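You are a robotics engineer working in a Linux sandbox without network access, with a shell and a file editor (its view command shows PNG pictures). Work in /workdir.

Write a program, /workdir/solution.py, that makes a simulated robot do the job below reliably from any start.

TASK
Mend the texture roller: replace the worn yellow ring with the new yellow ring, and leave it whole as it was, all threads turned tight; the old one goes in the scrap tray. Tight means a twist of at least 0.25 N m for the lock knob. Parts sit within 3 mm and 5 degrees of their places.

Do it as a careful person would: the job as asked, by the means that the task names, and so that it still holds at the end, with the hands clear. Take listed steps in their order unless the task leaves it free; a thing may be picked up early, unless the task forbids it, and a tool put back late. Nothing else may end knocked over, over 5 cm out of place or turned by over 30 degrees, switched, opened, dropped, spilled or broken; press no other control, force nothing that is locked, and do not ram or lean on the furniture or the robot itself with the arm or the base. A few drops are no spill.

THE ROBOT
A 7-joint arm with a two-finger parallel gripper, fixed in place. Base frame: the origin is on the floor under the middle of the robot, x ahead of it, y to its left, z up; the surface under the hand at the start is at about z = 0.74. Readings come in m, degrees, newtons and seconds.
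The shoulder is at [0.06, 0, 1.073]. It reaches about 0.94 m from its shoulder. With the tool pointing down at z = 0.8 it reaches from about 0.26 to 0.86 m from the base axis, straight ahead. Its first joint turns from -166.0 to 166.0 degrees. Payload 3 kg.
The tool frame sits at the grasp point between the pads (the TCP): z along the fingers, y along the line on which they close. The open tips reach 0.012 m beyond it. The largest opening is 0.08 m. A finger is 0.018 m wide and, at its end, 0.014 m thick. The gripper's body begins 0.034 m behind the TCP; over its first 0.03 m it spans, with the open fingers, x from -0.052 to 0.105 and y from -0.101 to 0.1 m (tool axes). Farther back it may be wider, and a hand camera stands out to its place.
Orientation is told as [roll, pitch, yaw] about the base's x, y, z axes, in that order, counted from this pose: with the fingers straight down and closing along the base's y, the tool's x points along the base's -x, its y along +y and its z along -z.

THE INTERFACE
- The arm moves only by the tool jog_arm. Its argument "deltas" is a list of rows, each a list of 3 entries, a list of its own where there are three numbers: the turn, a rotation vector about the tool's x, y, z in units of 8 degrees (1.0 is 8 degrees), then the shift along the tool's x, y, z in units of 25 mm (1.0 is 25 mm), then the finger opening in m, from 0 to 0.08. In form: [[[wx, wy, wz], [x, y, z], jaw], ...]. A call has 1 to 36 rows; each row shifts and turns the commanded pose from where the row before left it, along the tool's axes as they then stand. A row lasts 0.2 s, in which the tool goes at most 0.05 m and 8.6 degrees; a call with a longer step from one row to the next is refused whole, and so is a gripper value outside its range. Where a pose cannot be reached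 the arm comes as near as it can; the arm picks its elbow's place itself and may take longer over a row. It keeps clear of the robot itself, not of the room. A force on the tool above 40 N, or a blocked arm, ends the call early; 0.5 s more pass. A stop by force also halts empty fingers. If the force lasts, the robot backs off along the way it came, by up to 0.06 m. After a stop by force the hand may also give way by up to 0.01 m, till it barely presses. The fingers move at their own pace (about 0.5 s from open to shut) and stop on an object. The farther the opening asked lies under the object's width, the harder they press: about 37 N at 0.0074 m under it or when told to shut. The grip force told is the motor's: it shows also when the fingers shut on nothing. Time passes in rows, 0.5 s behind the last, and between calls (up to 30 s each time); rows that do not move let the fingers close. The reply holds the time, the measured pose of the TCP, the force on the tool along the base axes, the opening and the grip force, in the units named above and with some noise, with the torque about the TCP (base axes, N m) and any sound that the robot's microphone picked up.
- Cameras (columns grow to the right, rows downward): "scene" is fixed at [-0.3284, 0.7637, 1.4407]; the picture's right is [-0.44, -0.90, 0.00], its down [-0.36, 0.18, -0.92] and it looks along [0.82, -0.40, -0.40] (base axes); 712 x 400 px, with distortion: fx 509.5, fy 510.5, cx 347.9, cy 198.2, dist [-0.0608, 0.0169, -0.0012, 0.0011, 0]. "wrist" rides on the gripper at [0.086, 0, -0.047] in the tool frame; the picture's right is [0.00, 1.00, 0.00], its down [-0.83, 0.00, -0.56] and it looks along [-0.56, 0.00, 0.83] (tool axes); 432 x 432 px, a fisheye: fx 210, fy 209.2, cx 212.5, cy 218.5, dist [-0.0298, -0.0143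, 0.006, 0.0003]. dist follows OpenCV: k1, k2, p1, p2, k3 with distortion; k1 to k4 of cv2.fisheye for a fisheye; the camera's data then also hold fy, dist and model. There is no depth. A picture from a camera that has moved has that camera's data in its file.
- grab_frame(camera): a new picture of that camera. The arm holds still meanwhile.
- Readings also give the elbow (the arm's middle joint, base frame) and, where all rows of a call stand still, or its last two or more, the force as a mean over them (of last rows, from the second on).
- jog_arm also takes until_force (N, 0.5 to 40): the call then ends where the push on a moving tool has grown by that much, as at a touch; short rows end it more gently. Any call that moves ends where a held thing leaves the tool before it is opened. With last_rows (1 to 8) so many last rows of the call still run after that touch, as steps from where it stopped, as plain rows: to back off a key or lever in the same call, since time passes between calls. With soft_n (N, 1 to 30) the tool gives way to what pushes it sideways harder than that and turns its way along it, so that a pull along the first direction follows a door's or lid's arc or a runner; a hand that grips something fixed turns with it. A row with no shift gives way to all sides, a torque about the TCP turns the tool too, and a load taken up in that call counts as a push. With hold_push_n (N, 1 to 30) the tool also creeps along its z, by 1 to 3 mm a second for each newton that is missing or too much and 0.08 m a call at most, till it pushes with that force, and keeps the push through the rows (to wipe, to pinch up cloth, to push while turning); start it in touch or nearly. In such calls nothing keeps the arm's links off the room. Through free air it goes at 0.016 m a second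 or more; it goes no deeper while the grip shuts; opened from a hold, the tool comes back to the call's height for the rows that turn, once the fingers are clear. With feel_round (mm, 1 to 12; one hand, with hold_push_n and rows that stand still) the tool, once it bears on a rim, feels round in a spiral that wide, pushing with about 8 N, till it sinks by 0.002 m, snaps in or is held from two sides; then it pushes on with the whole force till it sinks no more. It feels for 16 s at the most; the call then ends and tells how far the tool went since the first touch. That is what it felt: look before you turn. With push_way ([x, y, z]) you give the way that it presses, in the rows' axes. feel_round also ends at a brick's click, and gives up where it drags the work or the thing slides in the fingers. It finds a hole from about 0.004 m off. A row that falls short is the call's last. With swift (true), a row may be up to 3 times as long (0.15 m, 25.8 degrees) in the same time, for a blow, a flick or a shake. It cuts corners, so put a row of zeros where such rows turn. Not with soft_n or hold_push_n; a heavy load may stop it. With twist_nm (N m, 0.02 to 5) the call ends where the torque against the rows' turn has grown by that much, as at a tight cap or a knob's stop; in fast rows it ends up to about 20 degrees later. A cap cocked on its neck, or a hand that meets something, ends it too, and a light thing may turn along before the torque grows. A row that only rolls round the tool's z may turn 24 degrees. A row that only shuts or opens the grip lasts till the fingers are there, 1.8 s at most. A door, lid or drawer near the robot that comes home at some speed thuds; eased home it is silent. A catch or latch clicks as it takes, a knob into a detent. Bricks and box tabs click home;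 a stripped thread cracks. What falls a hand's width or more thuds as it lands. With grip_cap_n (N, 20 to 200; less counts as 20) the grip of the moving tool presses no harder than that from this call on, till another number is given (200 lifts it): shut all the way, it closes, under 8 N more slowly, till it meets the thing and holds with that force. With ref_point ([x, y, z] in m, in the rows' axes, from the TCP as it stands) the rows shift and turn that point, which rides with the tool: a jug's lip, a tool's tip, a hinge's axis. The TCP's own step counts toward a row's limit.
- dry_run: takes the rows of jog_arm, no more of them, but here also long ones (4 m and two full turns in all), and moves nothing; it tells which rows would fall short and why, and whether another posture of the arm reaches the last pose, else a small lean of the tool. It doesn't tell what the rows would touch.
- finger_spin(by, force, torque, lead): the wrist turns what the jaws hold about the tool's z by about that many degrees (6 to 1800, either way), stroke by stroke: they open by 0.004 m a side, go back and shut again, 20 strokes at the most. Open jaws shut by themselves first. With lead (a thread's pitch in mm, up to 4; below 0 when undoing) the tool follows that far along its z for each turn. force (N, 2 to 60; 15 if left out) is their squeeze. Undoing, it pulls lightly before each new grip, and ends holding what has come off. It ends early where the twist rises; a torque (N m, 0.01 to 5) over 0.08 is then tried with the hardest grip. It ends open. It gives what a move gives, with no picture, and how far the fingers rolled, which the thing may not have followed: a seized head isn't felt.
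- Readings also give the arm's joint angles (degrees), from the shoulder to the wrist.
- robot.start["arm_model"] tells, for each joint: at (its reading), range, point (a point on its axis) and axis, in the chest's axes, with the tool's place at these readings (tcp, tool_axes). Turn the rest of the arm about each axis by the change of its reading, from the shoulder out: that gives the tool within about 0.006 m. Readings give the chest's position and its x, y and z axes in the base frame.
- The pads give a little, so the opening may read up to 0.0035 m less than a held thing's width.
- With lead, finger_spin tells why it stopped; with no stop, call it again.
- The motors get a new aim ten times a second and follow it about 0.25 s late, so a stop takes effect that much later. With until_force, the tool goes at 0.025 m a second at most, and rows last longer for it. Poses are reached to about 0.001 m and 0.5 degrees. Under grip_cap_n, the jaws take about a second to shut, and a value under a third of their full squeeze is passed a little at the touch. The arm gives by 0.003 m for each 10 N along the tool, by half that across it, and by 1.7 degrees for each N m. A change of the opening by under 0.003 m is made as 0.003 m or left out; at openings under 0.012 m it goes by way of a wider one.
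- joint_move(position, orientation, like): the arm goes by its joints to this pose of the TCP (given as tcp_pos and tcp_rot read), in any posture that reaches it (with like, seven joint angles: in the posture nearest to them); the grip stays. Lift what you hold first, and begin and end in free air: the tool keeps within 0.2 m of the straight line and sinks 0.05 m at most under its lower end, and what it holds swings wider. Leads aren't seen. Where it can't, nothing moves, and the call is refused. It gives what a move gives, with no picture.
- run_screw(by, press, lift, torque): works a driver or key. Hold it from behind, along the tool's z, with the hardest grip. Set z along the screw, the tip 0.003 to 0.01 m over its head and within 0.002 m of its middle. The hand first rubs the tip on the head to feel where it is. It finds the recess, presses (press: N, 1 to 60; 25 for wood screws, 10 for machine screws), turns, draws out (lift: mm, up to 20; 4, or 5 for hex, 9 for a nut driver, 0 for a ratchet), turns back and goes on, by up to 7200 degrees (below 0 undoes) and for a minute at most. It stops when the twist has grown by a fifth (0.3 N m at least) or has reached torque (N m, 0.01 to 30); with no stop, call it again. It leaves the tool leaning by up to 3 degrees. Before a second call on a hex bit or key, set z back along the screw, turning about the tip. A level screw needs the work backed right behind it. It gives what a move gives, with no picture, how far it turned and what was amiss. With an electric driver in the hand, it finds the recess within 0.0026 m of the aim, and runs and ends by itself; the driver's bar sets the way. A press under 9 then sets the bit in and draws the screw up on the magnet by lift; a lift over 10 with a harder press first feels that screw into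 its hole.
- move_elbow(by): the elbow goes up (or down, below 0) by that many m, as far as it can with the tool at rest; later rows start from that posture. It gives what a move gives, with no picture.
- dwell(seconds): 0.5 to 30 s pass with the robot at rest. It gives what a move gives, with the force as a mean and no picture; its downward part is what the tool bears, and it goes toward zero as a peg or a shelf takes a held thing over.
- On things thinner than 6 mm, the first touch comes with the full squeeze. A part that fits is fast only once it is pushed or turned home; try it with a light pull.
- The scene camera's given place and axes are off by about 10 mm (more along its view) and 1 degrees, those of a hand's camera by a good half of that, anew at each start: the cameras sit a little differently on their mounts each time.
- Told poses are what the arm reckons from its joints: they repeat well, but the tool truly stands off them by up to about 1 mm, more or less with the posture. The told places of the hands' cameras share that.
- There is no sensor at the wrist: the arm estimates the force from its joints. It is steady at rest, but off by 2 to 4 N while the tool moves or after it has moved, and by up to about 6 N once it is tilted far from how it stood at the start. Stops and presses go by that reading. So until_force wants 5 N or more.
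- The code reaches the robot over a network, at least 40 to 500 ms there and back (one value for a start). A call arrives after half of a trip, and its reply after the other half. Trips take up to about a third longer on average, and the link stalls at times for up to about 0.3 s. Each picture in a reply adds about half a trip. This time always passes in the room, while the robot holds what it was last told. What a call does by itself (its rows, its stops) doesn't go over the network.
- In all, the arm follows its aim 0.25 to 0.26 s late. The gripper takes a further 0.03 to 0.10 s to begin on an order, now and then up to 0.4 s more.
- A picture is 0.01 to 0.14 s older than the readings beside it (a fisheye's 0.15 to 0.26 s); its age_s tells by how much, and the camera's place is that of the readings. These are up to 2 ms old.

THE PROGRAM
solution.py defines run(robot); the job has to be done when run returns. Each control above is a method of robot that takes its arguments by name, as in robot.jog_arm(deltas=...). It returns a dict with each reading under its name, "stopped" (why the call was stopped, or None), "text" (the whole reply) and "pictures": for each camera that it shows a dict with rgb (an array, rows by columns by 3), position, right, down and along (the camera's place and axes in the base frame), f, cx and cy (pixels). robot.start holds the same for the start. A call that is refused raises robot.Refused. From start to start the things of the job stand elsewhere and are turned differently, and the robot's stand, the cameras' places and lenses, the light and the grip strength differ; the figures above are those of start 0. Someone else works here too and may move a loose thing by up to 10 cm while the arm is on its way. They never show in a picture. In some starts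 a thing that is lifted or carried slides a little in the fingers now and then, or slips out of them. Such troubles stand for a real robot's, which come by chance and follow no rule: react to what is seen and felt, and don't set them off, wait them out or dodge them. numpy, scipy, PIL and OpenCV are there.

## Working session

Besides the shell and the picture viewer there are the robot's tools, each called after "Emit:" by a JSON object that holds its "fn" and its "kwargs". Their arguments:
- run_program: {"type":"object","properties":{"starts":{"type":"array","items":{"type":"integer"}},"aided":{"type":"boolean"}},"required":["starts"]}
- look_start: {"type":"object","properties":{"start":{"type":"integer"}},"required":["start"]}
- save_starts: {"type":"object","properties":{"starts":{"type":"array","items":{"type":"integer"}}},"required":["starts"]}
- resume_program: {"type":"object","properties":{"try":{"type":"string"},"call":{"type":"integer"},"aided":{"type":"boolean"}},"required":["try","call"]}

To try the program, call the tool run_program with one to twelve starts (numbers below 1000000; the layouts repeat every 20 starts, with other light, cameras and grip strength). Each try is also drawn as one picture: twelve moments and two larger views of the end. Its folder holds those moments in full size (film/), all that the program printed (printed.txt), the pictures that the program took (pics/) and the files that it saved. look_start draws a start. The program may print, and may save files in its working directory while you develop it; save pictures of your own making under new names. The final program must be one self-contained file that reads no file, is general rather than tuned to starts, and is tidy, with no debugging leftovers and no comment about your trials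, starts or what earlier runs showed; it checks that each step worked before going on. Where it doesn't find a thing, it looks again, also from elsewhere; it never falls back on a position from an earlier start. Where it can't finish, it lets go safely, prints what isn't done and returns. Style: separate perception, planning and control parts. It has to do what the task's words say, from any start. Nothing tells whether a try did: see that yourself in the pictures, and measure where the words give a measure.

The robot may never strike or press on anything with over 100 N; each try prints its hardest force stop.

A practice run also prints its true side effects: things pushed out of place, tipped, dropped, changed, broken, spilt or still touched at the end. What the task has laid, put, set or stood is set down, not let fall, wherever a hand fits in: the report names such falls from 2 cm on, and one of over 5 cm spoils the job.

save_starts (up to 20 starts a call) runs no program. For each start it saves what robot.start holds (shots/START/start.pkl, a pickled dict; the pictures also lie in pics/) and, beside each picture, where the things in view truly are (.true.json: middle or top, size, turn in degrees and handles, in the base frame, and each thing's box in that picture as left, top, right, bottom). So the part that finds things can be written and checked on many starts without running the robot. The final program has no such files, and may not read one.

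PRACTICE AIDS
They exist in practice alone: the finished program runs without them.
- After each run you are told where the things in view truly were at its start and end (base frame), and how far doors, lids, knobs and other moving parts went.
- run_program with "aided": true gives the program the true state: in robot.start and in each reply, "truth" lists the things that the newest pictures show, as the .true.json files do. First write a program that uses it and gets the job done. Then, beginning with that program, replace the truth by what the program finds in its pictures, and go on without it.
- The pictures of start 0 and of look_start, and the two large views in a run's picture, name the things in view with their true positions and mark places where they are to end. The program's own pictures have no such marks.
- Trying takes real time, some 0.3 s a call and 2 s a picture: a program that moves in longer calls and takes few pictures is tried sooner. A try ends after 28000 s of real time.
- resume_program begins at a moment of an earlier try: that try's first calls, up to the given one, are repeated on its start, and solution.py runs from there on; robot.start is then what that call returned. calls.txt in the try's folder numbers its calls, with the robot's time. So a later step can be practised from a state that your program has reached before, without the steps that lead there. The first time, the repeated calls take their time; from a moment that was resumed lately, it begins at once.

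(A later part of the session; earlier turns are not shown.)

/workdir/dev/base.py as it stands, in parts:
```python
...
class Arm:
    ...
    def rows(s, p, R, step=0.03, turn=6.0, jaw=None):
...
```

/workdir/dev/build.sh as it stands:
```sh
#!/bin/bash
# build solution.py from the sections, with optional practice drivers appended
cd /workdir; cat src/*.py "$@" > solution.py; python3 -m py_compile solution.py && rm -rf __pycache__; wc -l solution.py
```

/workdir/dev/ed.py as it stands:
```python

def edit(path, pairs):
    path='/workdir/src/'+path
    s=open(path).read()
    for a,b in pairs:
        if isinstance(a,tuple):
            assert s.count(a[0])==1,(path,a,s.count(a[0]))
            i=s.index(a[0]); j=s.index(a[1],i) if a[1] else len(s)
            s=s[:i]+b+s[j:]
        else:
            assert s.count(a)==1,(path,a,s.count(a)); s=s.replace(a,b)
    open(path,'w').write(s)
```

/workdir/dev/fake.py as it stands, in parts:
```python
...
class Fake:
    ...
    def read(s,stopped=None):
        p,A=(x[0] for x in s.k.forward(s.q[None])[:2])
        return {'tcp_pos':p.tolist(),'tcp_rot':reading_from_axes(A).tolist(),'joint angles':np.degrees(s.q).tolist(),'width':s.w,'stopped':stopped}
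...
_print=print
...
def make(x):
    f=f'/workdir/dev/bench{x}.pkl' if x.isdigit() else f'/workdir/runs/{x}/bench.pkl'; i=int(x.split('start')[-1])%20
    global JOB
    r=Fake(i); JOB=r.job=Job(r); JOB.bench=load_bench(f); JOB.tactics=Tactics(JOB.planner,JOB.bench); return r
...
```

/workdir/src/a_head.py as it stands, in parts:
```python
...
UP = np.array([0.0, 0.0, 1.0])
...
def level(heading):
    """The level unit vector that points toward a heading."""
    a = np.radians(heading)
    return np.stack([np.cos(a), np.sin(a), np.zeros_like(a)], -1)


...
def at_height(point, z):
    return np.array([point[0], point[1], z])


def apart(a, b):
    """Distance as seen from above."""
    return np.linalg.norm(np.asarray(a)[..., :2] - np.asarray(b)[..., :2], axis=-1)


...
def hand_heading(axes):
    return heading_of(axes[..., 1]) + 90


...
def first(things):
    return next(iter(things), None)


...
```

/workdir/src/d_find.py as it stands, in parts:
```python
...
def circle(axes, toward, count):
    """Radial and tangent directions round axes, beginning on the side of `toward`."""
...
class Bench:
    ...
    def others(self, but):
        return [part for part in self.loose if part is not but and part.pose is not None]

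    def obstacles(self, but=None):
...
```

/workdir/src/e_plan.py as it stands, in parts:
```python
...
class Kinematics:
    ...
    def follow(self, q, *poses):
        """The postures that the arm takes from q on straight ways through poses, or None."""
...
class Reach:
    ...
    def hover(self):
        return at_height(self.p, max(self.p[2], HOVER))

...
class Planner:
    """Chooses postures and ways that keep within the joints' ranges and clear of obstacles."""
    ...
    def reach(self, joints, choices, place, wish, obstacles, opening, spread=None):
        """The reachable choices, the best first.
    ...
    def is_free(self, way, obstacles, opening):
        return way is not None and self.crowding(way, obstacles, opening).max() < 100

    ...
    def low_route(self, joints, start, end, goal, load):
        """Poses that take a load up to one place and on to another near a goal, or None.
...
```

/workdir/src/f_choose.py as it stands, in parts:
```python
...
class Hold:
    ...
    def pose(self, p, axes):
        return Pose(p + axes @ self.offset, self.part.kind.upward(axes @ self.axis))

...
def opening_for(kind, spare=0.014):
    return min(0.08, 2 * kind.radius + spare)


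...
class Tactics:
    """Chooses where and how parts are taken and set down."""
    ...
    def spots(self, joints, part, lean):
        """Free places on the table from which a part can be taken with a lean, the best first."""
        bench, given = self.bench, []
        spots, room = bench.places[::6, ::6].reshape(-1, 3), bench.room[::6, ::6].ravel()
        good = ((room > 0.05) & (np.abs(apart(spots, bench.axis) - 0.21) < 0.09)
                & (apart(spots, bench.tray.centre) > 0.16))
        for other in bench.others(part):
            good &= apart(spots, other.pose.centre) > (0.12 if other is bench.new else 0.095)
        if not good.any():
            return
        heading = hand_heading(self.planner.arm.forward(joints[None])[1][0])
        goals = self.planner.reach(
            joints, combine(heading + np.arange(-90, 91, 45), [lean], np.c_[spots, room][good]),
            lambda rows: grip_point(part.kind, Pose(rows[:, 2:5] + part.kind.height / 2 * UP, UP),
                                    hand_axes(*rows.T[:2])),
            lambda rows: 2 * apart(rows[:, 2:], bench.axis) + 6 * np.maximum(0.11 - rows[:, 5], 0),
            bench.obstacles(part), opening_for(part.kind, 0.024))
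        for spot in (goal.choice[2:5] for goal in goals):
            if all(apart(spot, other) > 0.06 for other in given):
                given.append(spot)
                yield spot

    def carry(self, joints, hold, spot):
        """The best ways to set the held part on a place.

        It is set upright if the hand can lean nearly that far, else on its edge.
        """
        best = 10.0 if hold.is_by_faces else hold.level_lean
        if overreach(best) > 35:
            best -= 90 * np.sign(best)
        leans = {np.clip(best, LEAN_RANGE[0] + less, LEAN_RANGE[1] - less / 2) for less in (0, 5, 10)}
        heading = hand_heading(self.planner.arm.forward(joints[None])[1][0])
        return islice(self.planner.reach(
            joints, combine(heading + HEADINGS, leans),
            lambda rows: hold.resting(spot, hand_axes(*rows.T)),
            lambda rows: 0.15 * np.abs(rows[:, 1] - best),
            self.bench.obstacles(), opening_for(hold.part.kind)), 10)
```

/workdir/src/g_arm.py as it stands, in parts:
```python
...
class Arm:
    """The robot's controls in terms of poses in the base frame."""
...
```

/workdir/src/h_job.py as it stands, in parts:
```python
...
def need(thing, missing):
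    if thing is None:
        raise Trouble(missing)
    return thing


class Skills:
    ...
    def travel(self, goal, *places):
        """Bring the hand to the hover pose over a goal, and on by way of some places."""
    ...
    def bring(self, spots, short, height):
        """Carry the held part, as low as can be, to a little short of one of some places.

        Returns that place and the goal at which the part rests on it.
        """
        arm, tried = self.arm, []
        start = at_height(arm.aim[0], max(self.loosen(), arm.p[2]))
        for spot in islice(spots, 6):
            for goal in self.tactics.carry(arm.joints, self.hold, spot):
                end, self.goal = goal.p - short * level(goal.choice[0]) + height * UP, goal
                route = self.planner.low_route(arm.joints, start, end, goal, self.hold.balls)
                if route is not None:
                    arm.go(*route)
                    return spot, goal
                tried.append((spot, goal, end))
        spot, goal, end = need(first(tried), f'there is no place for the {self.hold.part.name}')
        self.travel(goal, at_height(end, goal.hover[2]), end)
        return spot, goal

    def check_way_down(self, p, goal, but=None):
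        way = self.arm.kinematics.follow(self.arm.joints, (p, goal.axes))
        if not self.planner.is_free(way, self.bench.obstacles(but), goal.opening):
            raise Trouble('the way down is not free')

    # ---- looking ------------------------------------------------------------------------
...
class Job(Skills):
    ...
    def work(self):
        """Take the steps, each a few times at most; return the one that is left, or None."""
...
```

```bash
cd /workdir && cat > /tmp/t211.py <<'EOF'
import sys; X=sys.argv[1]; sys.argv=['x']; __name__='y'
exec(open('/workdir/dev/fake.py').read())
r=make(X); b=JOB.bench; _print(b.axis,b.tray,apart(b.tray.centre,JOB.arm.kinematics.shoulder))
_go=Arm.go
def go(self,*poses):
    q=np.degrees(self.joints).round(); p=self.p
    try: _go(self,*poses)
    except Trouble:
        import traceback
        _print([f.name for f in traceback.extract_stack()[-4:]],'from',p,q,'to',[(p,hand_heading(a).round(),np.degrees(np.arcsin(a[2,0])).round()) for p,a in poses],'at',self.p,np.degrees(self.joints).round(),'goal',JOB.goal.choice,np.degrees(JOB.goal.joints).round(),np.degrees(JOB.goal.hover_joints).round()); raise
Arm.go=go
_lr=Planner.low_route
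def lr(s,*a):
    x=_lr(s,*a)
    if x is None: _print('no low route',a[1],a[2],a[3].choice,np.degrees(a[0]).round(),np.degrees(a[3].joints).round())
    return x
Planner.low_route=lr
_print(JOB.work())
EOF
(OMP_NUM_THREADS=1 python3 /tmp/t211.py 016_start211 > /tmp/o1 & OMP_NUM_THREADS=1 python3 /tmp/t211.py 016_start201 > /tmp/o2; wait); cut -c1-420 /tmp/o1 | head -30;  cut -c1-420 /tmp/o2 | head -40
```

```text
[0.2494 0.7548 0.74  ] Tray(centre=array([-0.0182,  0.7815,  0.74  ]), heading=np.float64(0.12762484169230157)) 0.7855143031251031
no low route [0.3534 0.4748 0.816 ] [0.0242 0.8239 0.845 ] [225.0006  -0.0004] [ 49.  35.   8. 123. -12.  23.  52.] [96. 72. -0. 49. -0. 59. 51.]
no low route [0.3534 0.4748 0.816 ] [-0.0606  0.824   0.845 ] [315.0006  -0.0004] [ 49.  35.   8. 123. -12.  23.  52.] [ 96.  72.  -0.  49.   0.  59. -39.]
no low route [0.3534 0.4748 0.816 ] [0.0118 0.8335 0.845 ] [240.0006  -0.0004] [ 49.  35.   8. 123. -12.  23.  52.] [96. 72. -0. 49. -0. 59. 36.]
no low route [0.3534 0.4748 0.816 ] [0.0338 0.8115 0.845 ] [210.0006  -0.0004] [ 49.  35.   8. 123. -12.  23.  52.] [96. 72. -0. 49. -0. 59. 66.]
no low route [0.3534 0.4748 0.816 ] [-0.0482  0.8335  0.845 ] [300.0006  -0.0004] [ 49.  35.   8. 123. -12.  23.  52.] [ 96.  72.  -0.  49.   0.  59. -24.]
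no low route [0.3534 0.4748 0.816 ] [-0.0701  0.8115  0.845 ] [330.0006  -0.0004] [ 49.  35.   8. 123. -12.  23.  52.] [ 96.  72.  -0.  49.   0.  59. -54.]
no low route [0.3534 0.4748 0.816 ] [-0.0606  0.7391  0.845 ] [45.0006 -0.0004] [ 49.  35.   8. 123. -12.  23.  52.] [  96.   72.   -0.   49.    0.   59. -129.]
no low route [0.3534 0.4748 0.816 ] [-0.0701  0.7515  0.845 ] [30.0006 -0.0004] [ 49.  35.   8. 123. -12.  23.  52.] [  96.   72.   -0.   49.    0.   59. -114.]
no low route [0.3534 0.4748 0.816 ] [-0.0482  0.7296  0.845 ] [60.0006 -0.0004] [ 49.  35.   8. 123. -12.  23.  52.] [  96.   72.   -0.   49.   -0.   59. -144.]
no low route [0.3534 0.4748 0.816 ] [0.0118 0.7296 0.845 ] [120.0006  -0.0004] [ 49.  35.   8. 123. -12.  23.  52.] [  86.   73.   20.   49.  -22.   61. -197.]
['scrap', 'bring', 'travel', 'go'] from [0.3533 0.4748 0.94  ] [ 45.  12.  14. 124.  -4.  44.  46.] to [(array([-0.0182,  0.7815,  0.94  ]), np.float64(225.0), np.float64(-0.0)), (array([0.0242, 0.8239, 0.94  ]), np.float64(225.0), np.float64(-0.0)), (array([0.0242, 0.8239, 0.845 ]), np.float64(225.0), np.float64(-0.0))] at [-0.0182  0.7815  0.94  ] [ 84.  57.  22.  52. -19.  74.  58.] goal [225.0006  -0.0004] [96. 7
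  trouble: the hand did not get to its place
  trouble: there is no place for the worn yellow ring
  trouble: there is no place for the worn yellow ring
  trouble: there is no place for the worn yellow ring
  trouble: there is no place for the worn yellow ring
  trouble: there is no place for the worn yellow ring
lay the worn yellow ring down
[0.2996 0.756  0.74  ] Tray(centre=array([0.0321, 0.7827, 0.74  ]), heading=np.float64(0.4128070540827618)) 0.7832422007279488
no low route [0.3016 0.7539 0.9338] [0.1848 0.668  0.8193] [-0.0006 45.    ] [50. 52. 22. 76. 38. 46. 82.] [ 88.  53.   0.  89. -60.  55. -48.]
no low route [0.3016 0.7539 0.9338] [0.1847 0.668  0.8188] [-0.0006 45.9983] [50. 52. 22. 76. 38. 46. 82.] [ 88.  53.   0.  89. -60.  56. -48.]
no low route [0.3016 0.7539 0.9338] [0.1852 0.6693 0.8193] [-30.0006  45.    ] [50. 52. 22. 76. 38. 46. 82.] [ 84.  65.   9.  65. -46.  82. -40.]
no low route [0.3016 0.7539 0.9338] [0.1849 0.6687 0.8193] [-15.0006  45.    ] [50. 52. 22. 76. 38. 46. 82.] [ 85.  58.   5.  79. -53.  69. -45.]
no low route [0.3016 0.7539 0.9338] [0.1849 0.6673 0.8193] [14.9994 45.    ] [50. 52. 22. 76. 38. 46. 82.] [ 92.  49.  -8.  97. -67.  41. -51.]
no low route [0.3016 0.7539 0.9338] [0.1851 0.6694 0.8188] [-30.0006  45.9983] [50. 52. 22. 76. 38. 46. 82.] [ 85.  66.   8.  64. -47.  83. -40.]
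no low route [0.3016 0.7539 0.9338] [0.1848 0.6687 0.8188] [-15.0006  45.9983] [50. 52. 22. 76. 38. 46. 82.] [ 86.  58.   5.  78. -53.  70. -44.]
no low route [0.3016 0.7539 0.9338] [0.1848 0.6672 0.8188] [14.9994 45.9983] [50. 52. 22. 76. 38. 46. 82.] [ 93.  50.  -8.  97. -68.  41. -50.]
no low route [0.1876 0.668  0.816 ] [0.0746 0.8252 0.845 ] [225.0004  -0.0004] [ 70.  50.  10.  93. -13.  38.  72.] [92. 71. -0. 51.  0. 58. 47.]
no low route [0.1876 0.668  0.816 ] [0.0622 0.8347 0.845 ] [240.0004  -0.0004] [ 70.  50.  10.  93. -13.  38.  72.] [92. 71. -0. 51.  0. 58. 32.]
no low route [0.1876 0.668  0.816 ] [0.0841 0.8127 0.845 ] [210.0004  -0.0004] [ 70.  50.  10.  93. -13.  38.  72.] [92. 71. -0. 51.  0. 58. 62.]
no low route [0.1876 0.668  0.816 ] [-0.0103  0.8252  0.845 ] [315.0004  -0.0004] [ 70.  50.  10.  93. -13.  38.  72.] [ 92.  71.  -0.  51.   0.  58. -43.]
no low route [0.1876 0.668  0.816 ] [0.0022 0.8347 0.845 ] [300.0004  -0.0004] [ 70.  50.  10.  93. -13.  38.  72.] [ 92.  71.  -0.  51.   0.  58. -28.]
no low route [0.1876 0.668  0.816 ] [-0.0198  0.8128  0.845 ] [330.0004  -0.0004] [ 70.  50.  10.  93. -13.  38.  72.] [ 92.  71.  -0.  51.   0.  58. -58.]
no low route [0.1876 0.668  0.816 ] [-0.0103  0.7403  0.845 ] [45.0004 -0.0004] [ 70.  50.  10.  93. -13.  38.  72.] [  92.   71.   -0.   51.    0.   58. -133.]
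no low route [0.1876 0.668  0.816 ] [-0.0198  0.7528  0.845 ] [30.0004 -0.0004] [ 70.  50.  10.  93. -13.  38.  72.] [  92.   71.   -0.   51.    0.   58. -118.]
no low route [0.1876 0.668  0.816 ] [0.0021 0.7308 0.845 ] [60.0004 -0.0004] [ 70.  50.  10.  93. -13.  38.  72.] [  92.   71.   -0.   51.    0.   58. -148.]
no low route [0.1876 0.668  0.816 ] [0.0841 0.7527 0.845 ] [150.0004  -0.0004] [ 70.  50.  10.  93. -13.  38.  72.] [102.  73. -20.  50.  22.  60. 114.]
['scrap', 'bring', 'travel', 'go'] from [0.1875 0.6679 0.94  ] [67. 31. 14. 95. -9. 55. 69.] to [(array([0.0322, 0.7827, 0.94  ]), np.float64(225.0), np.float64(-0.0)), (array([0.0746, 0.8252, 0.94  ]), np.float64(225.0), np.float64(-0.0)), (array([0.0746, 0.8252, 0.845 ]), np.float64(225.0), np.float64(-0.0))] at [0.0322 0.7827 0.94  ] [ 82.  56.  19.  54. -16.  73.  53.] goal [225.0004  -0.0004] [92. 71. -0. 51.  0
  trouble: the hand did not get to its place
no low route [0.1876 0.692  0.816 ] [-0.0103  0.8252  0.845 ] [315.0003  -0.0004] [ 70.  54.  11.  86. -13.  42.  72.] [ 92.  71.  -0.  51.   0.  58. -43.]
no low route [0.1876 0.692  0.816 ] [0.0022 0.8347 0.845 ] [300.0003  -0.0004] [ 70.  54.  11.  86. -13.  42.  72.] [ 92.  71.  -0.  51.   0.  58. -28.]
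no low route [0.1876 0.692  0.816 ] [-0.0198  0.8128  0.845 ] [330.0003  -0.0004] [ 70.  54.  11.  86. -13.  42.  72.] [ 92.  71.  -0.  51.   0.  58. -58.]
no low route [0.1876 0.692  0.816 ] [-0.0103  0.7403  0.845 ] [45.0003 -0.0004] [ 70.  54.  11.  86. -13.  42.  72.] [  92.   71.   -0.   51.    0.   58. -133.]
no low route [0.1876 0.692  0.816 ] [-0.0198  0.7528  0.845 ] [30.0003 -0.0004] [ 70.  54.  11.  86. -13.  42.  72.] [  92.   71.   -0.   51.    0.   58. -118.]
no low route [0.1876 0.692  0.816 ] [0.0841 0.7527 0.845 ] [150.0003  -0.0004] [ 70.  54.  11.  86. -13.  42.  72.] [102.  73. -20.  50.  22.  60. 114.]
no low route [0.1876 0.692  0.816 ] [0.0021 0.7308 0.845 ] [60.0003 -0.0004] [ 70.  54.  11.  86. -13.  42.  72.] [  92.   71.   -0.   51.    0.   58. -148.]
no low route [0.1876 0.692  0.816 ] [0.0621 0.7308 0.845 ] [120.0003  -0.0004] [ 70.  54.  11.  86. -13.  42.  72.] [  82.   73.   20.   50.  -22.   60. -200.]
no low route [0.1876 0.692  0.816 ] [0.0746 0.8252 0.845 ] [225.0003  -0.0004] [ 70.  54.  11.  86. -13.  42.  72.] [92. 71. -0. 51.  0. 58. 47.]
no low route [0.1876 0.692  0.816 ] [0.0841 0.8127 0.845 ] [210.0003  -0.0004] [ 70.  54.  11.  86. -13.  42.  72.] [92. 71. -0. 51.  0. 58. 62.]
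['scrap', 'bring', 'travel', 'go'] from [0.1875 0.6919 0.94  ] [ 68.  36.  14.  88. -10.  58.  70.] to [(array([0.0322, 0.7827, 0.94  ]), np.float64(-45.0), np.float64(-0.0)), (array([-0.0103,  0.8252,  0.94  ]), np.float64(-45.0), np.float64(-0.0)), (array([-0.0103,  0.8252,  0.845 ]), np.float64(-45.0), np.float64(-0.0))] at [0.0322 0.7827 0.94  ] [ 76.  59.  33.  53. -28.  75. -33.] goal [315.0003  -0.0004] [ 92. 
  trouble: the hand did not get to its place
no low route [0.1876 0.524  0.816 ] [-0.0103  0.8251  0.845 ] [-44.9985   0.002 ] [ 49.  36.  23. 125. -34.  25.  -5.] [ 77.  75.  30.  50. -33.  62. -32.]
no low route [0.1876 0.524  0.816 ] [0.0021 0.8347 0.845 ] [-59.9985   0.002 ] [ 49.  36.  23. 125. -34.  25.  -5.] [ 78.  74.  27.  50. -30.  61. -18.]
no low route [0.2596 0.596  0.816 ] [0.3795 0.7559 0.936 ] [179.9999   0.    ] [ 73.  42.  -1. 107.   1.  31.  56.] [72. 60. -0. 49.  0. 72. 72.]
None
```

```bash
cd /workdir && cat > /tmp/t211b.py <<'EOF'
import sys; X=sys.argv[1]; sys.argv=['x']; __name__='y'
exec(open('/workdir/dev/fake.py').read())
r=make(X); b=JOB.bench
_sp=Tactics.spots
def sp(self,joints,part,lean):
    bench=self.bench
    spots, room = bench.places[::6, ::6].reshape(-1, 3), bench.room[::6, ::6].ravel()
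    good = ((room > 0.05) & (np.abs(apart(spots, bench.axis) - 0.21) < 0.09)& (apart(spots, bench.tray.centre) > 0.16))
    n=good.sum()
    for other in bench.others(part):
        good &= apart(spots, other.pose.centre) > (0.12 if other is bench.new else 0.095)
    L=list(islice(_sp(self,joints,part,lean),6)); _print(part.name,n,good.sum(),len(L),L[:1]); return iter(L)
Tactics.spots=sp
_print(JOB.work())
im=cv2.cvtColor(np.uint8(np.clip(b.room*2500,0,255)),cv2.COLOR_GRAY2BGR); im=cv2.resize(im,None,fx=4,fy=4)
def px(c): return tuple(np.int32((c[:2]-b.places[0,0,:2])/0.001))
for p in b.loose:
    if p.pose: cv2.circle(im,px(p.pose.centre),25,(0,0,255),2)
cv2.circle(im,px(b.axis),300,(0,255,0),1); cv2.circle(im,px(np.array([0.06,0])),800,(255,0,0),1);cv2.circle(im,px(b.tray.centre),160,(0,255,255),1)
cv2.imwrite('/workdir/view/z.png',im[::-1])
EOF
python3 /tmp/t211b.py 016_start211
```

```text
lock knob 235 213 6 [array([0.4734, 0.6668, 0.74  ])]
end flange 234 184 6 [array([0.1614, 0.5708, 0.74  ])]
upper red ring 233 142 5 [array([0.4254, 0.5468, 0.74  ])]
top spacer 232 127 6 [array([0.2574, 0.5228, 0.74  ])]
green ring 231 110 6 [array([0.0174, 0.5708, 0.74  ])]
middle spacer 230 96 6 [array([0.0894, 0.6428, 0.74  ])]
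worn yellow ring 229 91 1 [array([0.3534, 0.4748, 0.74  ])]
  trouble: the hand did not get to its place
worn yellow ring 228 90 0 []
  trouble: there is no place for the worn yellow ring
worn yellow ring 228 90 0 []
  trouble: there is no place for the worn yellow ring
worn yellow ring 228 90 0 []
  trouble: there is no place for the worn yellow ring
worn yellow ring 228 90 0 []
  trouble: there is no place for the worn yellow ring
worn yellow ring 228 90 0 []
  trouble: there is no place for the worn yellow ring
lay the worn yellow ring down
```

View /workdir/view/z.png

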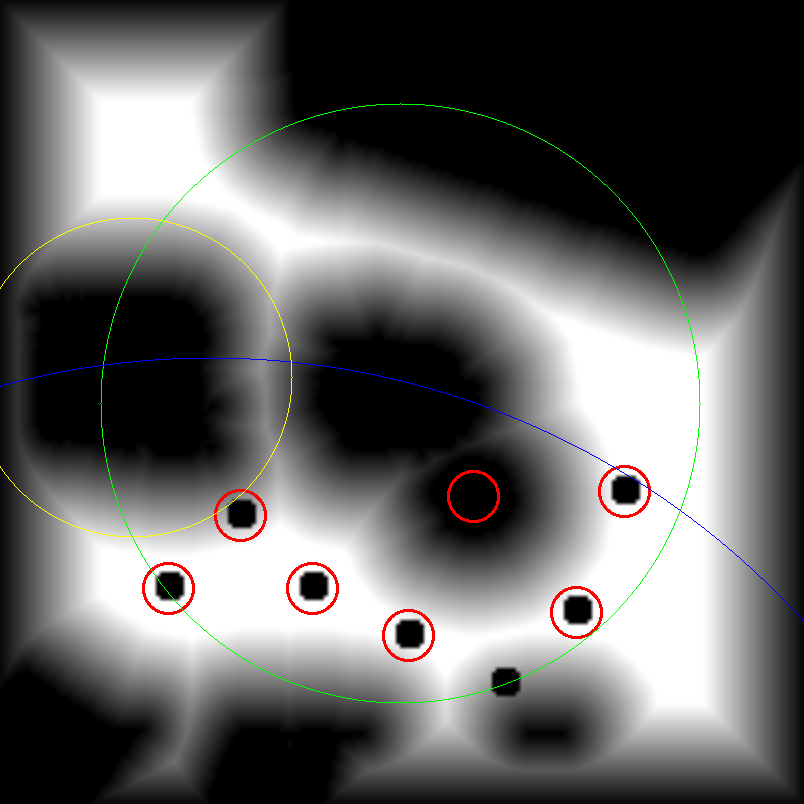

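```bash
cd /workdir && cat > /tmp/e2.py <<'EOF'
exec(open('/workdir/dev/ed.py').read())
edit('f_choose.py',[
(("        good = ((room > 0.05) & (np.abs(apart(spots, bench.axis) - 0.21)","        if not good.any():"),
"""        spare = np.min([apart(spots, bench.tray.centre) - 0.16] + [
            apart(spots, other.pose.centre) - (0.12 if other is bench.new else 0.095)
            for other in bench.others(part)], 0)
        far = apart(spots, bench.axis)
        cost = 2 * far + (far > 0.3) + 6 * np.maximum(0.11 - room, 0) + 2 * (spare < 0)
        good = ((room > 0.05) & (far > 0.12) & (spare > -0.025)
                & (apart(spots, self.planner.arm.shoulder) < 0.9))
"""),
("np.c_[spots, room][good]","np.c_[spots, cost][good]"),
("""            lambda rows: 2 * apart(rows[:, 2:], bench.axis) + 6 * np.maximum(0.11 - rows[:, 5], 0),
            bench.obstacles(part), opening_for(part.kind, 0.024))""",
"""            lambda rows: rows[:, 5], bench.obstacles(part), opening_for(part.kind, 0.024))"""),
("        return islice(self.planner.reach(","        return list(islice(self.planner.reach("),
("opening_for(hold.part.kind)), 10)","opening_for(hold.part.kind)), 10))"),
])
edit('h_job.py',[
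(("        for spot in islice(spots, 6):","    def check_way_down"),
"""        for spot in islice(spots, 6):
            goals = self.tactics.carry(arm.joints, self.hold, spot)
            for back, goal in product([short, short / 3] if short else [0], goals):
                end, self.goal = goal.p - back * level(goal.choice[0]) + height * UP, goal
                route = self.planner.low_route(arm.joints, start, end, goal, self.hold.balls)
                if route is not None:
                    arm.go(*route)
                    return spot, goal
                tried.append((spot, goal, end))
        spot, goal, end = need(first(tried), f'there is no place for the {self.hold.part.name}')
        self.travel(goal)
        rest = [(p, goal.axes) for p in (at_height(end, goal.hover[2]), end)]
        if self.planner.is_free(arm.kinematics.follow(arm.joints, *rest), goal.obstacles, 0.06):
            arm.go(*rest)
        return spot, goal

"""),
])
EOF
python3 /tmp/e2.py; (OMP_NUM_THREADS=1 python3 /tmp/t211.py 016_start211 > /tmp/o1 & OMP_NUM_THREADS=1 python3 /tmp/t211.py 016_start201 > /tmp/o2; wait); cut -c1-220 /tmp/o1 | tail -5;  cut -c1-220 /tmp/o2 | tail -5; python3 /tmp/t211b.py 016_start211
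```

```text
no low route [0.3534 0.4748 0.816 ] [-0.0606  0.7391  0.845 ] [45.0006 -0.0004] [ 49.  35.   8. 123. -12.  23.  52.] [  96.   72.   -0.   49.    0.   59. -129.]
no low route [0.3534 0.4748 0.816 ] [-0.0701  0.7515  0.845 ] [30.0006 -0.0004] [ 49.  35.   8. 123. -12.  23.  52.] [  96.   72.   -0.   49.    0.   59. -114.]
no low route [0.3534 0.4748 0.816 ] [-0.0482  0.7296  0.845 ] [60.0006 -0.0004] [ 49.  35.   8. 123. -12.  23.  52.] [  96.   72.   -0.   49.   -0.   59. -144.]
no low route [0.3534 0.4748 0.816 ] [0.0118 0.7296 0.845 ] [120.0006  -0.0004] [ 49.  35.   8. 123. -12.  23.  52.] [  86.   73.   20.   49.  -22.   61. -197.]
None
no low route [0.1876 0.668  0.816 ] [0.0021 0.7308 0.845 ] [60.0004 -0.0004] [ 70.  50.  10.  93. -13.  38.  72.] [  92.   71.   -0.   51.    0.   58. -148.]
no low route [0.1876 0.668  0.816 ] [0.0841 0.7527 0.845 ] [150.0004  -0.0004] [ 70.  50.  10.  93. -13.  38.  72.] [102.  73. -20.  50.  22.  60. 114.]
no low route [0.2596 0.596  0.816 ] [0.3795 0.7559 0.936 ] [180.0006  -0.0005] [ 58.  43.  13. 107. -18.  32.  68.] [72. 60. -0. 49.  0. 72. 72.]
no low route [0.2596 0.596  0.816 ] [0.3768 0.7767 0.936 ] [195.0006  -0.0005] [ 58.  43.  13. 107. -18.  32.  68.] [72. 60. -0. 49.  0. 72. 57.]
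None
lock knob 235 213 6 [array([0.4734, 0.6668, 0.74  ])]
end flange 234 184 6 [array([0.1614, 0.5708, 0.74  ])]
upper red ring 233 142 5 [array([0.4254, 0.5468, 0.74  ])]
top spacer 232 127 6 [array([0.2574, 0.5228, 0.74  ])]
green ring 231 110 6 [array([0.0174, 0.5708, 0.74  ])]
middle spacer 230 96 6 [array([0.0894, 0.6428, 0.74  ])]
worn yellow ring 229 91 6 [array([0.3534, 0.4748, 0.74  ])]
None
```

```bash
cd /workdir && cp -r src dev/src_017 && dev/build.sh dev/drv_log.py
```

```text
2043 solution.py
```

Emit:
{"fn": "run_program", "kwargs": {"starts": [214,233,234,274,211,201,213,221,225,230], "aided": true}}

```text
start 214: the program ran to its end; ended at 12 s after 3 calls; force stops 0; side effects: none; picture: runs/019_start214/film.png
truly, at the start (base frame, m): red ring middle [0.25, 0.655, 0.776], turned 0.0 degrees; white spacer middle [0.25, 0.655, 0.79], turned 0.0 degrees; new yellow ring middle [0.488, 0.635, 0.75], turned 27.0 degrees; white spacer middle [0.25, 0.655, 0.819], turned 0.0 degrees; green ring middle [0.25, 0.655, 0.834], turned 0.0 degrees; white spacer middle [0.25, 0.655, 0.848], turned 0.0 degrees; red ring middle [0.25, 0.655, 0.863], turned 0.0 degrees; end flange middle [0.25, 0.655, 0.878], turned 0.0 degrees; lock knob middle [0.25, 0.655, 0.893], turned 0.0 degrees; worn yellow ring middle [0.25, 0.655, 0.805], turned 0.0 degrees; scrap tray top [-0.02, 0.685, 0.744], turned 0.0 degrees
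truly, at the end (base frame, m): red ring middle [0.25, 0.655, 0.776], turned 0.0 degrees; white spacer middle [0.25, 0.655, 0.79], turned 0.0 degrees; new yellow ring middle [0.488, 0.635, 0.75], turned 27.0 degrees; white spacer middle [0.25, 0.655, 0.819], turned 0.0 degrees; green ring middle [0.25, 0.655, 0.834], turned 0.0 degrees; white spacer middle [0.25, 0.655, 0.848], turned 0.0 degrees; red ring middle [0.25, 0.655, 0.863], turned 0.0 degrees; end flange middle [0.25, 0.655, 0.878], turned 0.0 degrees; lock knob middle [0.25, 0.655, 0.893], turned 0.0 degrees; worn yellow ring middle [0.25, 0.655, 0.805], turned 0.0 degrees; scrap tray top [-0.02, 0.685, 0.744], turned 0.0 degrees
  trouble: joint_move was refused: it found no way there; nothing moved
  trouble: there is no free way
  trouble: there is no free way
  trouble: there is no free way
  trouble: there is no free way
not done: look at the bench

start 233: the program ran to its end; ended at 12 s after 3 calls; force stops 0; side effects: none; picture: runs/019_start233/film.png
truly, at the start (base frame, m): red ring middle [0.3, 0.655, 0.776], turned 0.0 degrees; white spacer middle [0.3, 0.655, 0.79], turned 0.0 degrees; new yellow ring middle [0.407, 0.733, 0.75], turned -126.0 degrees; white spacer middle [0.3, 0.655, 0.819], turned 0.0 degrees; green ring middle [0.3, 0.655, 0.834], turned 0.0 degrees; white spacer middle [0.3, 0.655, 0.848], turned 0.0 degrees; red ring middle [0.3, 0.655, 0.863], turned 0.0 degrees; end flange middle [0.3, 0.655, 0.878], turned 0.0 degrees; lock knob middle [0.3, 0.655, 0.893], turned 0.0 degrees; worn yellow ring middle [0.3, 0.655, 0.805], turned 0.0 degrees; scrap tray top [0.03, 0.685, 0.744], turned 0.0 degrees
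truly, at the end (base frame, m): red ring middle [0.3, 0.655, 0.776], turned 0.0 degrees; white spacer middle [0.3, 0.655, 0.79], turned 0.0 degrees; new yellow ring middle [0.407, 0.733, 0.75], turned -126.0 degrees; white spacer middle [0.3, 0.655, 0.819], turned 0.0 degrees; green ring middle [0.3, 0.655, 0.834], turned 0.0 degrees; white spacer middle [0.3, 0.655, 0.848], turned 0.0 degrees; red ring middle [0.3, 0.655, 0.863], turned 0.0 degrees; end flange middle [0.3, 0.655, 0.878], turned 0.0 degrees; lock knob middle [0.3, 0.655, 0.893], turned 0.0 degrees; worn yellow ring middle [0.3, 0.655, 0.805], turned 0.0 degrees; scrap tray top [0.03, 0.685, 0.744], turned 0.0 degrees
  trouble: joint_move was refused: it found no way there; nothing moved
  trouble: there is no free way
  trouble: there is no free way
  trouble: there is no free way
  trouble: there is no free way
not done: look at the bench

start 234: the program ran to its end; ended at 952 s after 266 calls; force stops 0; side effects: none; picture: runs/019_start234/film.png
truly, at the start (base frame, m): red ring middle [0.25, 0.655, 0.776], turned 0.0 degrees; white spacer middle [0.25, 0.655, 0.79], turned 0.0 degrees; new yellow ring middle [0.488, 0.635, 0.75], turned 27.0 degrees; white spacer middle [0.25, 0.655, 0.819], turned 0.0 degrees; green ring middle [0.25, 0.655, 0.834], turned 0.0 degrees; white spacer middle [0.25, 0.655, 0.848], turned 0.0 degrees; red ring middle [0.25, 0.655, 0.863], turned 0.0 degrees; end flange middle [0.25, 0.655, 0.878], turned 0.0 degrees; lock knob middle [0.25, 0.655, 0.893], turned 0.0 degrees; worn yellow ring middle [0.25, 0.655, 0.805], turned 0.0 degrees; scrap tray top [-0.02, 0.685, 0.744], turned 0.0 degrees
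truly, at the end (base frame, m): red ring middle [0.25, 0.656, 0.776], turned 0.0 degrees; white spacer middle [0.25, 0.656, 0.79], turned 0.0 degrees; new yellow ring middle [0.25, 0.655, 0.805], turned 28.0 degrees; white spacer middle [0.25, 0.655, 0.819], turned 46.0 degrees; green ring middle [0.249, 0.656, 0.834], turned -14.0 degrees; white spacer middle [0.25, 0.655, 0.848], turned 15.0 degrees; red ring middle [0.25, 0.655, 0.863], turned 0.0 degrees; end flange middle [0.25, 0.656, 0.878], turned 15.0 degrees; lock knob middle [0.25, 0.655, 0.893], turned -25.0 degrees; worn yellow ring middle [-0.019, 0.685, 0.754], turned 15.0 degrees; scrap tray top [-0.02, 0.685, 0.744], turned 0.0 degrees; scrap tray middle [-0.02, 0.685, 0.757], turned 0.0 degrees; leaflet middle [0.295, 1.0, 0.873], turned 9.0 degrees
done

start 274: the program ran to its end; ended at 11 s after 3 calls; force stops 0; side effects: none; picture: runs/019_start274/film.png
truly, at the start (base frame, m): red ring middle [0.25, 0.655, 0.776], turned 0.0 degrees; white spacer middle [0.25, 0.655, 0.79], turned 0.0 degrees; new yellow ring middle [0.488, 0.635, 0.75], turned 27.0 degrees; white spacer middle [0.25, 0.655, 0.819], turned 0.0 degrees; green ring middle [0.25, 0.655, 0.834], turned 0.0 degrees; white spacer middle [0.25, 0.655, 0.848], turned 0.0 degrees; red ring middle [0.25, 0.655, 0.863], turned 0.0 degrees; end flange middle [0.25, 0.655, 0.878], turned 0.0 degrees; lock knob middle [0.25, 0.655, 0.893], turned 0.0 degrees; worn yellow ring middle [0.25, 0.655, 0.805], turned 0.0 degrees; scrap tray top [-0.02, 0.685, 0.744], turned 0.0 degrees
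truly, at the end (base frame, m): red ring middle [0.25, 0.655, 0.776], turned 0.0 degrees; white spacer middle [0.25, 0.655, 0.79], turned 0.0 degrees; new yellow ring middle [0.488, 0.635, 0.75], turned 27.0 degrees; white spacer middle [0.25, 0.655, 0.819], turned 0.0 degrees; green ring middle [0.25, 0.655, 0.834], turned 0.0 degrees; white spacer middle [0.25, 0.655, 0.848], turned 0.0 degrees; red ring middle [0.25, 0.655, 0.863], turned 0.0 degrees; end flange middle [0.25, 0.655, 0.878], turned 0.0 degrees; lock knob middle [0.25, 0.655, 0.893], turned 0.0 degrees; worn yellow ring middle [0.25, 0.655, 0.805], turned 0.0 degrees; scrap tray top [-0.02, 0.685, 0.744], turned 0.0 degrees
  trouble: joint_move was refused: it found no way there; nothing moved
  trouble: there is no free way
  trouble: there is no free way
  trouble: there is no free way
  trouble: there is no free way
not done: look at the bench

start 211: the program ran to its end; ended at 884 s after 259 calls; force stops 0; side effects: none; picture: runs/019_start211/film.png
truly, at the start (base frame, m): red ring middle [0.25, 0.755, 0.776], turned 0.0 degrees; white spacer middle [0.25, 0.755, 0.79], turned 0.0 degrees; new yellow ring middle [0.322, 0.663, 0.75], turned 78.0 degrees; white spacer middle [0.25, 0.755, 0.819], turned 0.0 degrees; green ring middle [0.25, 0.755, 0.834], turned 0.0 degrees; white spacer middle [0.25, 0.755, 0.848], turned 0.0 degrees; red ring middle [0.25, 0.755, 0.863], turned 0.0 degrees; end flange middle [0.25, 0.755, 0.878], turned 0.0 degrees; lock knob middle [0.25, 0.755, 0.893], turned 0.0 degrees; worn yellow ring middle [0.25, 0.755, 0.805], turned 0.0 degrees; scrap tray top [-0.02, 0.785, 0.744], turned 0.0 degrees
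truly, at the end (base frame, m): red ring middle [0.25, 0.756, 0.776], turned 0.0 degrees; white spacer middle [0.25, 0.756, 0.79], turned 0.0 degrees; new yellow ring middle [0.25, 0.755, 0.805], turned 78.0 degrees; white spacer middle [0.251, 0.755, 0.819], turned 14.0 degrees; green ring middle [0.25, 0.755, 0.834], turned 0.0 degrees; white spacer middle [0.25, 0.755, 0.848], turned -15.0 degrees; red ring middle [0.25, 0.755, 0.863], turned 15.0 degrees; end flange middle [0.249, 0.755, 0.878], turned 0.0 degrees; lock knob middle [0.25, 0.755, 0.893], turned -3.0 degrees; worn yellow ring middle [-0.019, 0.786, 0.754], turned 120.0 degrees; scrap tray top [-0.02, 0.785, 0.744], turned 0.0 degrees; scrap tray middle [-0.02, 0.785, 0.757], turned 0.0 degrees
done

start 201: the program ran to its end; ended at 983 s after 270 calls; force stops 0; side effects: none; picture: runs/019_start201/film.png
truly, at the start (base frame, m): red ring middle [0.3, 0.755, 0.776], turned 0.0 degrees; white spacer middle [0.3, 0.755, 0.79], turned 0.0 degrees; new yellow ring middle [0.417, 0.71, 0.75], turned 29.0 degrees; white spacer middle [0.3, 0.755, 0.819], turned 0.0 degrees; green ring middle [0.3, 0.755, 0.834], turned 0.0 degrees; white spacer middle [0.3, 0.755, 0.848], turned 0.0 degrees; red ring middle [0.3, 0.755, 0.863], turned 0.0 degrees; end flange middle [0.3, 0.755, 0.878], turned 0.0 degrees; lock knob middle [0.3, 0.755, 0.893], turned 0.0 degrees; worn yellow ring middle [0.3, 0.755, 0.805], turned 0.0 degrees; scrap tray top [0.03, 0.785, 0.744], turned 0.0 degrees
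truly, at the end (base frame, m): red ring middle [0.3, 0.756, 0.776], turned 0.0 degrees; white spacer middle [0.3, 0.756, 0.79], turned 0.0 degrees; new yellow ring middle [0.3, 0.755, 0.805], turned 44.0 degrees; white spacer middle [0.3, 0.755, 0.819], turned 45.0 degrees; green ring middle [0.3, 0.755, 0.834], turned 15.0 degrees; white spacer middle [0.3, 0.754, 0.848], turned -14.0 degrees; red ring middle [0.3, 0.755, 0.863], turned 15.0 degrees; end flange middle [0.301, 0.755, 0.878], turned -15.0 degrees; lock knob middle [0.3, 0.755, 0.893], turned -4.0 degrees; worn yellow ring middle [0.03, 0.788, 0.754], turned 165.0 degrees; scrap tray top [0.03, 0.785, 0.744], turned 0.0 degrees; scrap tray middle [0.03, 0.785, 0.757], turned 0.0 degrees
done

start 213: the program ran to its end; ended at 972 s after 283 calls; force stops 0; side effects: none; picture: runs/019_start213/film.png
truly, at the start (base frame, m): red ring middle [0.3, 0.655, 0.776], turned 0.0 degrees; white spacer middle [0.3, 0.655, 0.79], turned 0.0 degrees; new yellow ring middle [0.406, 0.733, 0.75], turned -126.0 degrees; white spacer middle [0.3, 0.655, 0.819], turned 0.0 degrees; green ring middle [0.3, 0.655, 0.834], turned 0.0 degrees; white spacer middle [0.3, 0.655, 0.848], turned 0.0 degrees; red ring middle [0.3, 0.655, 0.863], turned 0.0 degrees; end flange middle [0.3, 0.655, 0.878], turned 0.0 degrees; lock knob middle [0.3, 0.655, 0.893], turned 0.0 degrees; worn yellow ring middle [0.3, 0.655, 0.805], turned 0.0 degrees; scrap tray top [0.03, 0.685, 0.744], turned 0.0 degrees
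truly, at the end (base frame, m): red ring middle [0.3, 0.655, 0.776], turned 0.0 degrees; white spacer middle [0.3, 0.655, 0.79], turned 0.0 degrees; new yellow ring middle [0.3, 0.656, 0.805], turned -94.0 degrees; white spacer middle [0.3, 0.655, 0.819], turned 59.0 degrees; green ring middle [0.3, 0.655, 0.834], turned -46.0 degrees; white spacer middle [0.3, 0.655, 0.848], turned 30.0 degrees; red ring middle [0.3, 0.655, 0.863], turned 1.0 degrees; end flange middle [0.3, 0.654, 0.878], turned 17.0 degrees; lock knob middle [0.3, 0.655, 0.893], turned -6.0 degrees; worn yellow ring middle [0.031, 0.684, 0.754], turned 30.0 degrees; scrap tray top [0.03, 0.685, 0.744], turned 0.0 degrees; scrap tray middle [0.03, 0.685, 0.757], turned 0.0 degrees
  the end flange has slipped out of the fingers
done

start 221: the program ran to its end; ended at 1268 s after 369 calls; force stops 0; side effects: none; picture: runs/019_start221/film.png
truly, at the start (base frame, m): red ring middle [0.3, 0.755, 0.776], turned 0.0 degrees; white spacer middle [0.3, 0.755, 0.79], turned 0.0 degrees; new yellow ring middle [0.417, 0.71, 0.75], turned 29.0 degrees; white spacer middle [0.3, 0.755, 0.819], turned 0.0 degrees; green ring middle [0.3, 0.755, 0.834], turned 0.0 degrees; white spacer middle [0.3, 0.755, 0.848], turned 0.0 degrees; red ring middle [0.3, 0.755, 0.863], turned 0.0 degrees; end flange middle [0.3, 0.755, 0.878], turned 0.0 degrees; lock knob middle [0.3, 0.755, 0.893], turned 0.0 degrees; worn yellow ring middle [0.3, 0.755, 0.805], turned 0.0 degrees; scrap tray top [0.03, 0.785, 0.744], turned 0.0 degrees
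truly, at the end (base frame, m): red ring middle [0.3, 0.755, 0.776], turned 0.0 degrees; white spacer middle [0.3, 0.755, 0.79], turned 0.0 degrees; new yellow ring middle [0.3, 0.755, 0.805], turned 46.0 degrees; white spacer middle [0.299, 0.755, 0.819], turned 43.0 degrees; green ring middle [0.3, 0.755, 0.834], turned 32.0 degrees; white spacer middle [0.3, 0.755, 0.848], turned -29.0 degrees; red ring middle [0.299, 0.755, 0.863], turned 16.0 degrees; end flange middle [0.299, 0.755, 0.878], turned -15.0 degrees; lock knob middle [0.633, 0.938, 0.75], turned -34.0 degrees; worn yellow ring middle [0.031, 0.787, 0.754], turned 164.0 degrees; scrap tray top [0.03, 0.785, 0.744], turned 0.0 degrees; leaflet middle [0.345, 1.072, 0.873], turned -1.0 degrees
  the green ring has slipped out of the fingers
  trouble: the lock knob is not on its stud
  trouble: the lock knob is not found
  trouble: the lock knob is out of reach
  trouble: the lock knob is out of reach
  trouble: the lock knob is out of reach
  trouble: the lock knob is out of reach
  trouble: the lock knob is out of reach
not done: put on the lock knob

start 225: the program ran to its end; ended at 1065 s after 333 calls; force stops 0; side effects: none; picture: runs/019_start225/film.png
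truly, at the start (base frame, m): red ring middle [0.35, 0.655, 0.776], turned 0.0 degrees; white spacer middle [0.35, 0.655, 0.79], turned 0.0 degrees; new yellow ring middle [0.322, 0.772, 0.75], turned 64.0 degrees; white spacer middle [0.35, 0.655, 0.819], turned 0.0 degrees; green ring middle [0.35, 0.655, 0.834], turned 0.0 degrees; white spacer middle [0.35, 0.655, 0.848], turned 0.0 degrees; red ring middle [0.35, 0.655, 0.863], turned 0.0 degrees; end flange middle [0.35, 0.655, 0.878], turned 0.0 degrees; lock knob middle [0.35, 0.655, 0.893], turned 0.0 degrees; worn yellow ring middle [0.35, 0.655, 0.805], turned 0.0 degrees; scrap tray top [0.08, 0.685, 0.744], turned 0.0 degrees; scrap tray middle [0.08, 0.685, 0.757], turned 0.0 degrees
truly, at the end (base frame, m): red ring middle [0.35, 0.656, 0.776], turned 0.0 degrees; white spacer middle [0.35, 0.656, 0.79], turned 0.0 degrees; new yellow ring middle [0.349, 0.655, 0.805], turned 63.0 degrees; white spacer middle [0.349, 0.655, 0.819], turned -28.0 degrees; green ring middle [0.349, 0.655, 0.834], turned 44.0 degrees; white spacer middle [0.35, 0.655, 0.848], turned 0.0 degrees; red ring middle [0.35, 0.656, 0.863], turned -30.0 degrees; end flange middle [0.349, 0.656, 0.878], turned 15.0 degrees; lock knob middle [0.35, 0.655, 0.893], turned -18.0 degrees; worn yellow ring middle [0.078, 0.685, 0.754], turned -60.0 degrees; scrap tray top [0.08, 0.685, 0.744], turned 0.0 degrees; scrap tray middle [0.08, 0.685, 0.757], turned 0.0 degrees
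  the middle spacer has slipped out of the fingers
  the end flange has slipped out of the fingers
done

start 230: the program ran to its end; ended at 1008 s after 291 calls; force stops 0; side effects: none; picture: runs/019_start230/film.png
truly, at the start (base frame, m): red ring middle [0.3, 0.705, 0.776], turned 0.0 degrees; white spacer middle [0.3, 0.705, 0.79], turned 0.0 degrees; new yellow ring middle [0.365, 0.823, 0.75], turned 114.0 degrees; white spacer middle [0.3, 0.705, 0.819], turned 0.0 degrees; green ring middle [0.3, 0.705, 0.834], turned 0.0 degrees; white spacer middle [0.3, 0.705, 0.848], turned 0.0 degrees; red ring middle [0.3, 0.705, 0.863], turned 0.0 degrees; end flange middle [0.3, 0.705, 0.878], turned 0.0 degrees; lock knob middle [0.3, 0.705, 0.893], turned 0.0 degrees; worn yellow ring middle [0.3, 0.705, 0.805], turned 0.0 degrees; scrap tray top [0.03, 0.735, 0.744], turned 0.0 degrees
truly, at the end (base frame, m): red ring middle [0.3, 0.706, 0.776], turned -1.0 degrees; white spacer middle [0.3, 0.705, 0.79], turned -1.0 degrees; new yellow ring middle [0.3, 0.705, 0.805], turned 39.0 degrees; white spacer middle [0.3, 0.706, 0.819], turned -2.0 degrees; green ring middle [0.3, 0.705, 0.834], turned 0.0 degrees; white spacer middle [0.299, 0.706, 0.848], turned -15.0 degrees; red ring middle [0.3, 0.705, 0.863], turned 0.0 degrees; end flange middle [0.3, 0.705, 0.878], turned 15.0 degrees; lock knob middle [0.3, 0.705, 0.893], turned -11.0 degrees; worn yellow ring middle [0.03, 0.731, 0.754], turned -15.0 degrees; scrap tray top [0.03, 0.735, 0.744], turned 0.0 degrees; scrap tray middle [0.03, 0.735, 0.757], turned 0.0 degrees; leaflet middle [0.183, 1.035, 0.873], turned 6.0 degrees
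done
```

```bash
cd /workdir; for s in 214 233 274; do echo == $s; cut -c1-260 runs/019_start$s/log.txt | head -14; done; head -12 runs/019_start234/log.txt | cut -c1-260; grep -n "trouble\|^## put on the lock" runs/019_start221/log.txt
```

```text
== 214
-- call 0
## look at the bench
1 joint_ 0  t3 [-0.375, -0.0334, 1.1109] [-0.2, 0.0, 65.1] F [-0.1, 0.3, -0.4] w 0.08   [117. -41.  56. 133.  34.  77.  91.]
2 joint_move REFUSED it found no way there; nothing moved
##   trouble: joint_move was refused: it found no way there; nothing moved
-- call 2
## look at the bench
     plan look_from [-105.404    0.   ] cost 0.56 [0.203 0.519 1.1  ] [ 75.  -3.  -0. 117.   0.  65.   0.]
##   trouble: there is no free way
-- call 2
## look at the bench
     plan look_from [-105.404    0.   ] cost 0.72 [0.203 0.519 1.1  ] [105.  -3. -30. 117.  -2.  65.   1.]
##   trouble: there is no free way
-- call 2
== 233
-- call 0
## look at the bench
1 joint_ 0  t3 [-0.3755, -0.0517, 1.1027] [0.0, -0.2, 65.0] F [-0.1, -0.2, 0.3] w 0.0799   [121. -39.  56. 133.  32.  74.  95.]
2 joint_move REFUSED it found no way there; nothing moved
##   trouble: joint_move was refused: it found no way there; nothing moved
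-- call 2
## look at the bench
     plan look_from [-113.637    0.   ] cost 0.60 [0.292 0.53  1.1  ] [ 66.   4.   0. 109.   0.  67.  -0.]
##   trouble: there is no free way
-- call 2
## look at the bench
     plan look_from [-113.637    0.   ] cost 0.90 [0.292 0.53  1.1  ] [ 25.   6.  43. 109.  -4.  67.   3.]
##   trouble: there is no free way
-- call 2
== 274
-- call 0
## look at the bench
1 joint_ 0  t3 [-0.3752, -0.0435, 1.1049] [0.0, -0.2, 64.8] F [-1.1, 0.3, 1.1] w 0.0801   [116. -44.  58. 133.  37.  77.  90.]
2 joint_move REFUSED it found no way there; nothing moved
##   trouble: joint_move was refused: it found no way there; nothing moved
-- call 2
## look at the bench
     plan look_from [-108.052    0.   ] cost 0.59 [0.243 0.561 1.1  ] [ 72.   6.   0. 107.   0.  67.   0.]
##   trouble: there is no free way
-- call 2
## look at the bench
     plan look_from [-108.052    0.   ] cost 0.76 [0.243 0.561 1.1  ] [101.   7. -30. 106.   4.  67.  -3.]
##   trouble: there is no free way
-- call 2
-- call 0
## look at the bench
1 joint_ 0  t3 [-0.4503, -0.0282, 1.1873] [-0.1, 0.1, 65.1] F [-0.5, 0.4, -0.7] w 0.08   [ 79. -65.  62. 107.  57. 107.  76.]
2 joint_ 0  t6 [0.0696, -0.0079, 1.3746] [0.3, 0.1, 70.0] F [-0.6, -1.1, -0.7] w 0.08   [134. -75.  -0. 115.   0. 140.  64.]
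3 joint_ 0  t10 [0.0485, -0.0043, 1.3745] [0.2, 0.2, 0.1] F [0.0, -0.3, -0.1] w 0.08   [ 19. -75.  -0. 115.   0. 140.  19.]
4 joint_ 0  t12 [0.4824, 0.1534, 1.1718] [-0.1, 0.1, 0.1] F [-1.0, -1.1, -0.6] w 0.08   [ 19. -20.   1. 125.   0.  75.  20.]
     plan look_from [-105.366    0.   ] cost 0.28 [0.208 0.539 1.1  ] [ 75.   1.   0. 113.   0.  66.   0.]
5 jog_ar 16  t17 [0.2089, 0.5401, 1.1002] [-0.1, -0.2, 74.5] F [-0.2, -1.3, -0.4] w 0.08   
7 PICTURE [ 46.   1.  29. 113.  -0.  66.   1.]
     plan look_from [-196.155    0.   ] cost 0.45 [0.248 0.649 0.97 ] [74. 28.  0. 95.  0. 57. 90.]
8 jog_ar 13  t22 [0.2482, 0.65, 0.9695] [0.0, -0.2, -16.1] F [-1.3, -1.7, -0.8] w 0.08   
10 PICTURE [ 59.  29.  17.  94. -10.  58.  96.]
515:## put on the lock knob
553:##   trouble: the lock knob is not on its stud
692:##   trouble: the lock knob is not found
726:## put on the lock knob
730:##   trouble: the lock knob is out of reach
732:## put on the lock knob
736:##   trouble: the lock knob is out of reach
738:## put on the lock knob
742:##   trouble: the lock knob is out of reach
744:## put on the lock knob
748:##   trouble: the lock knob is out of reach
750:## put on the lock knob
754:##   trouble: the lock knob is out of reach
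```

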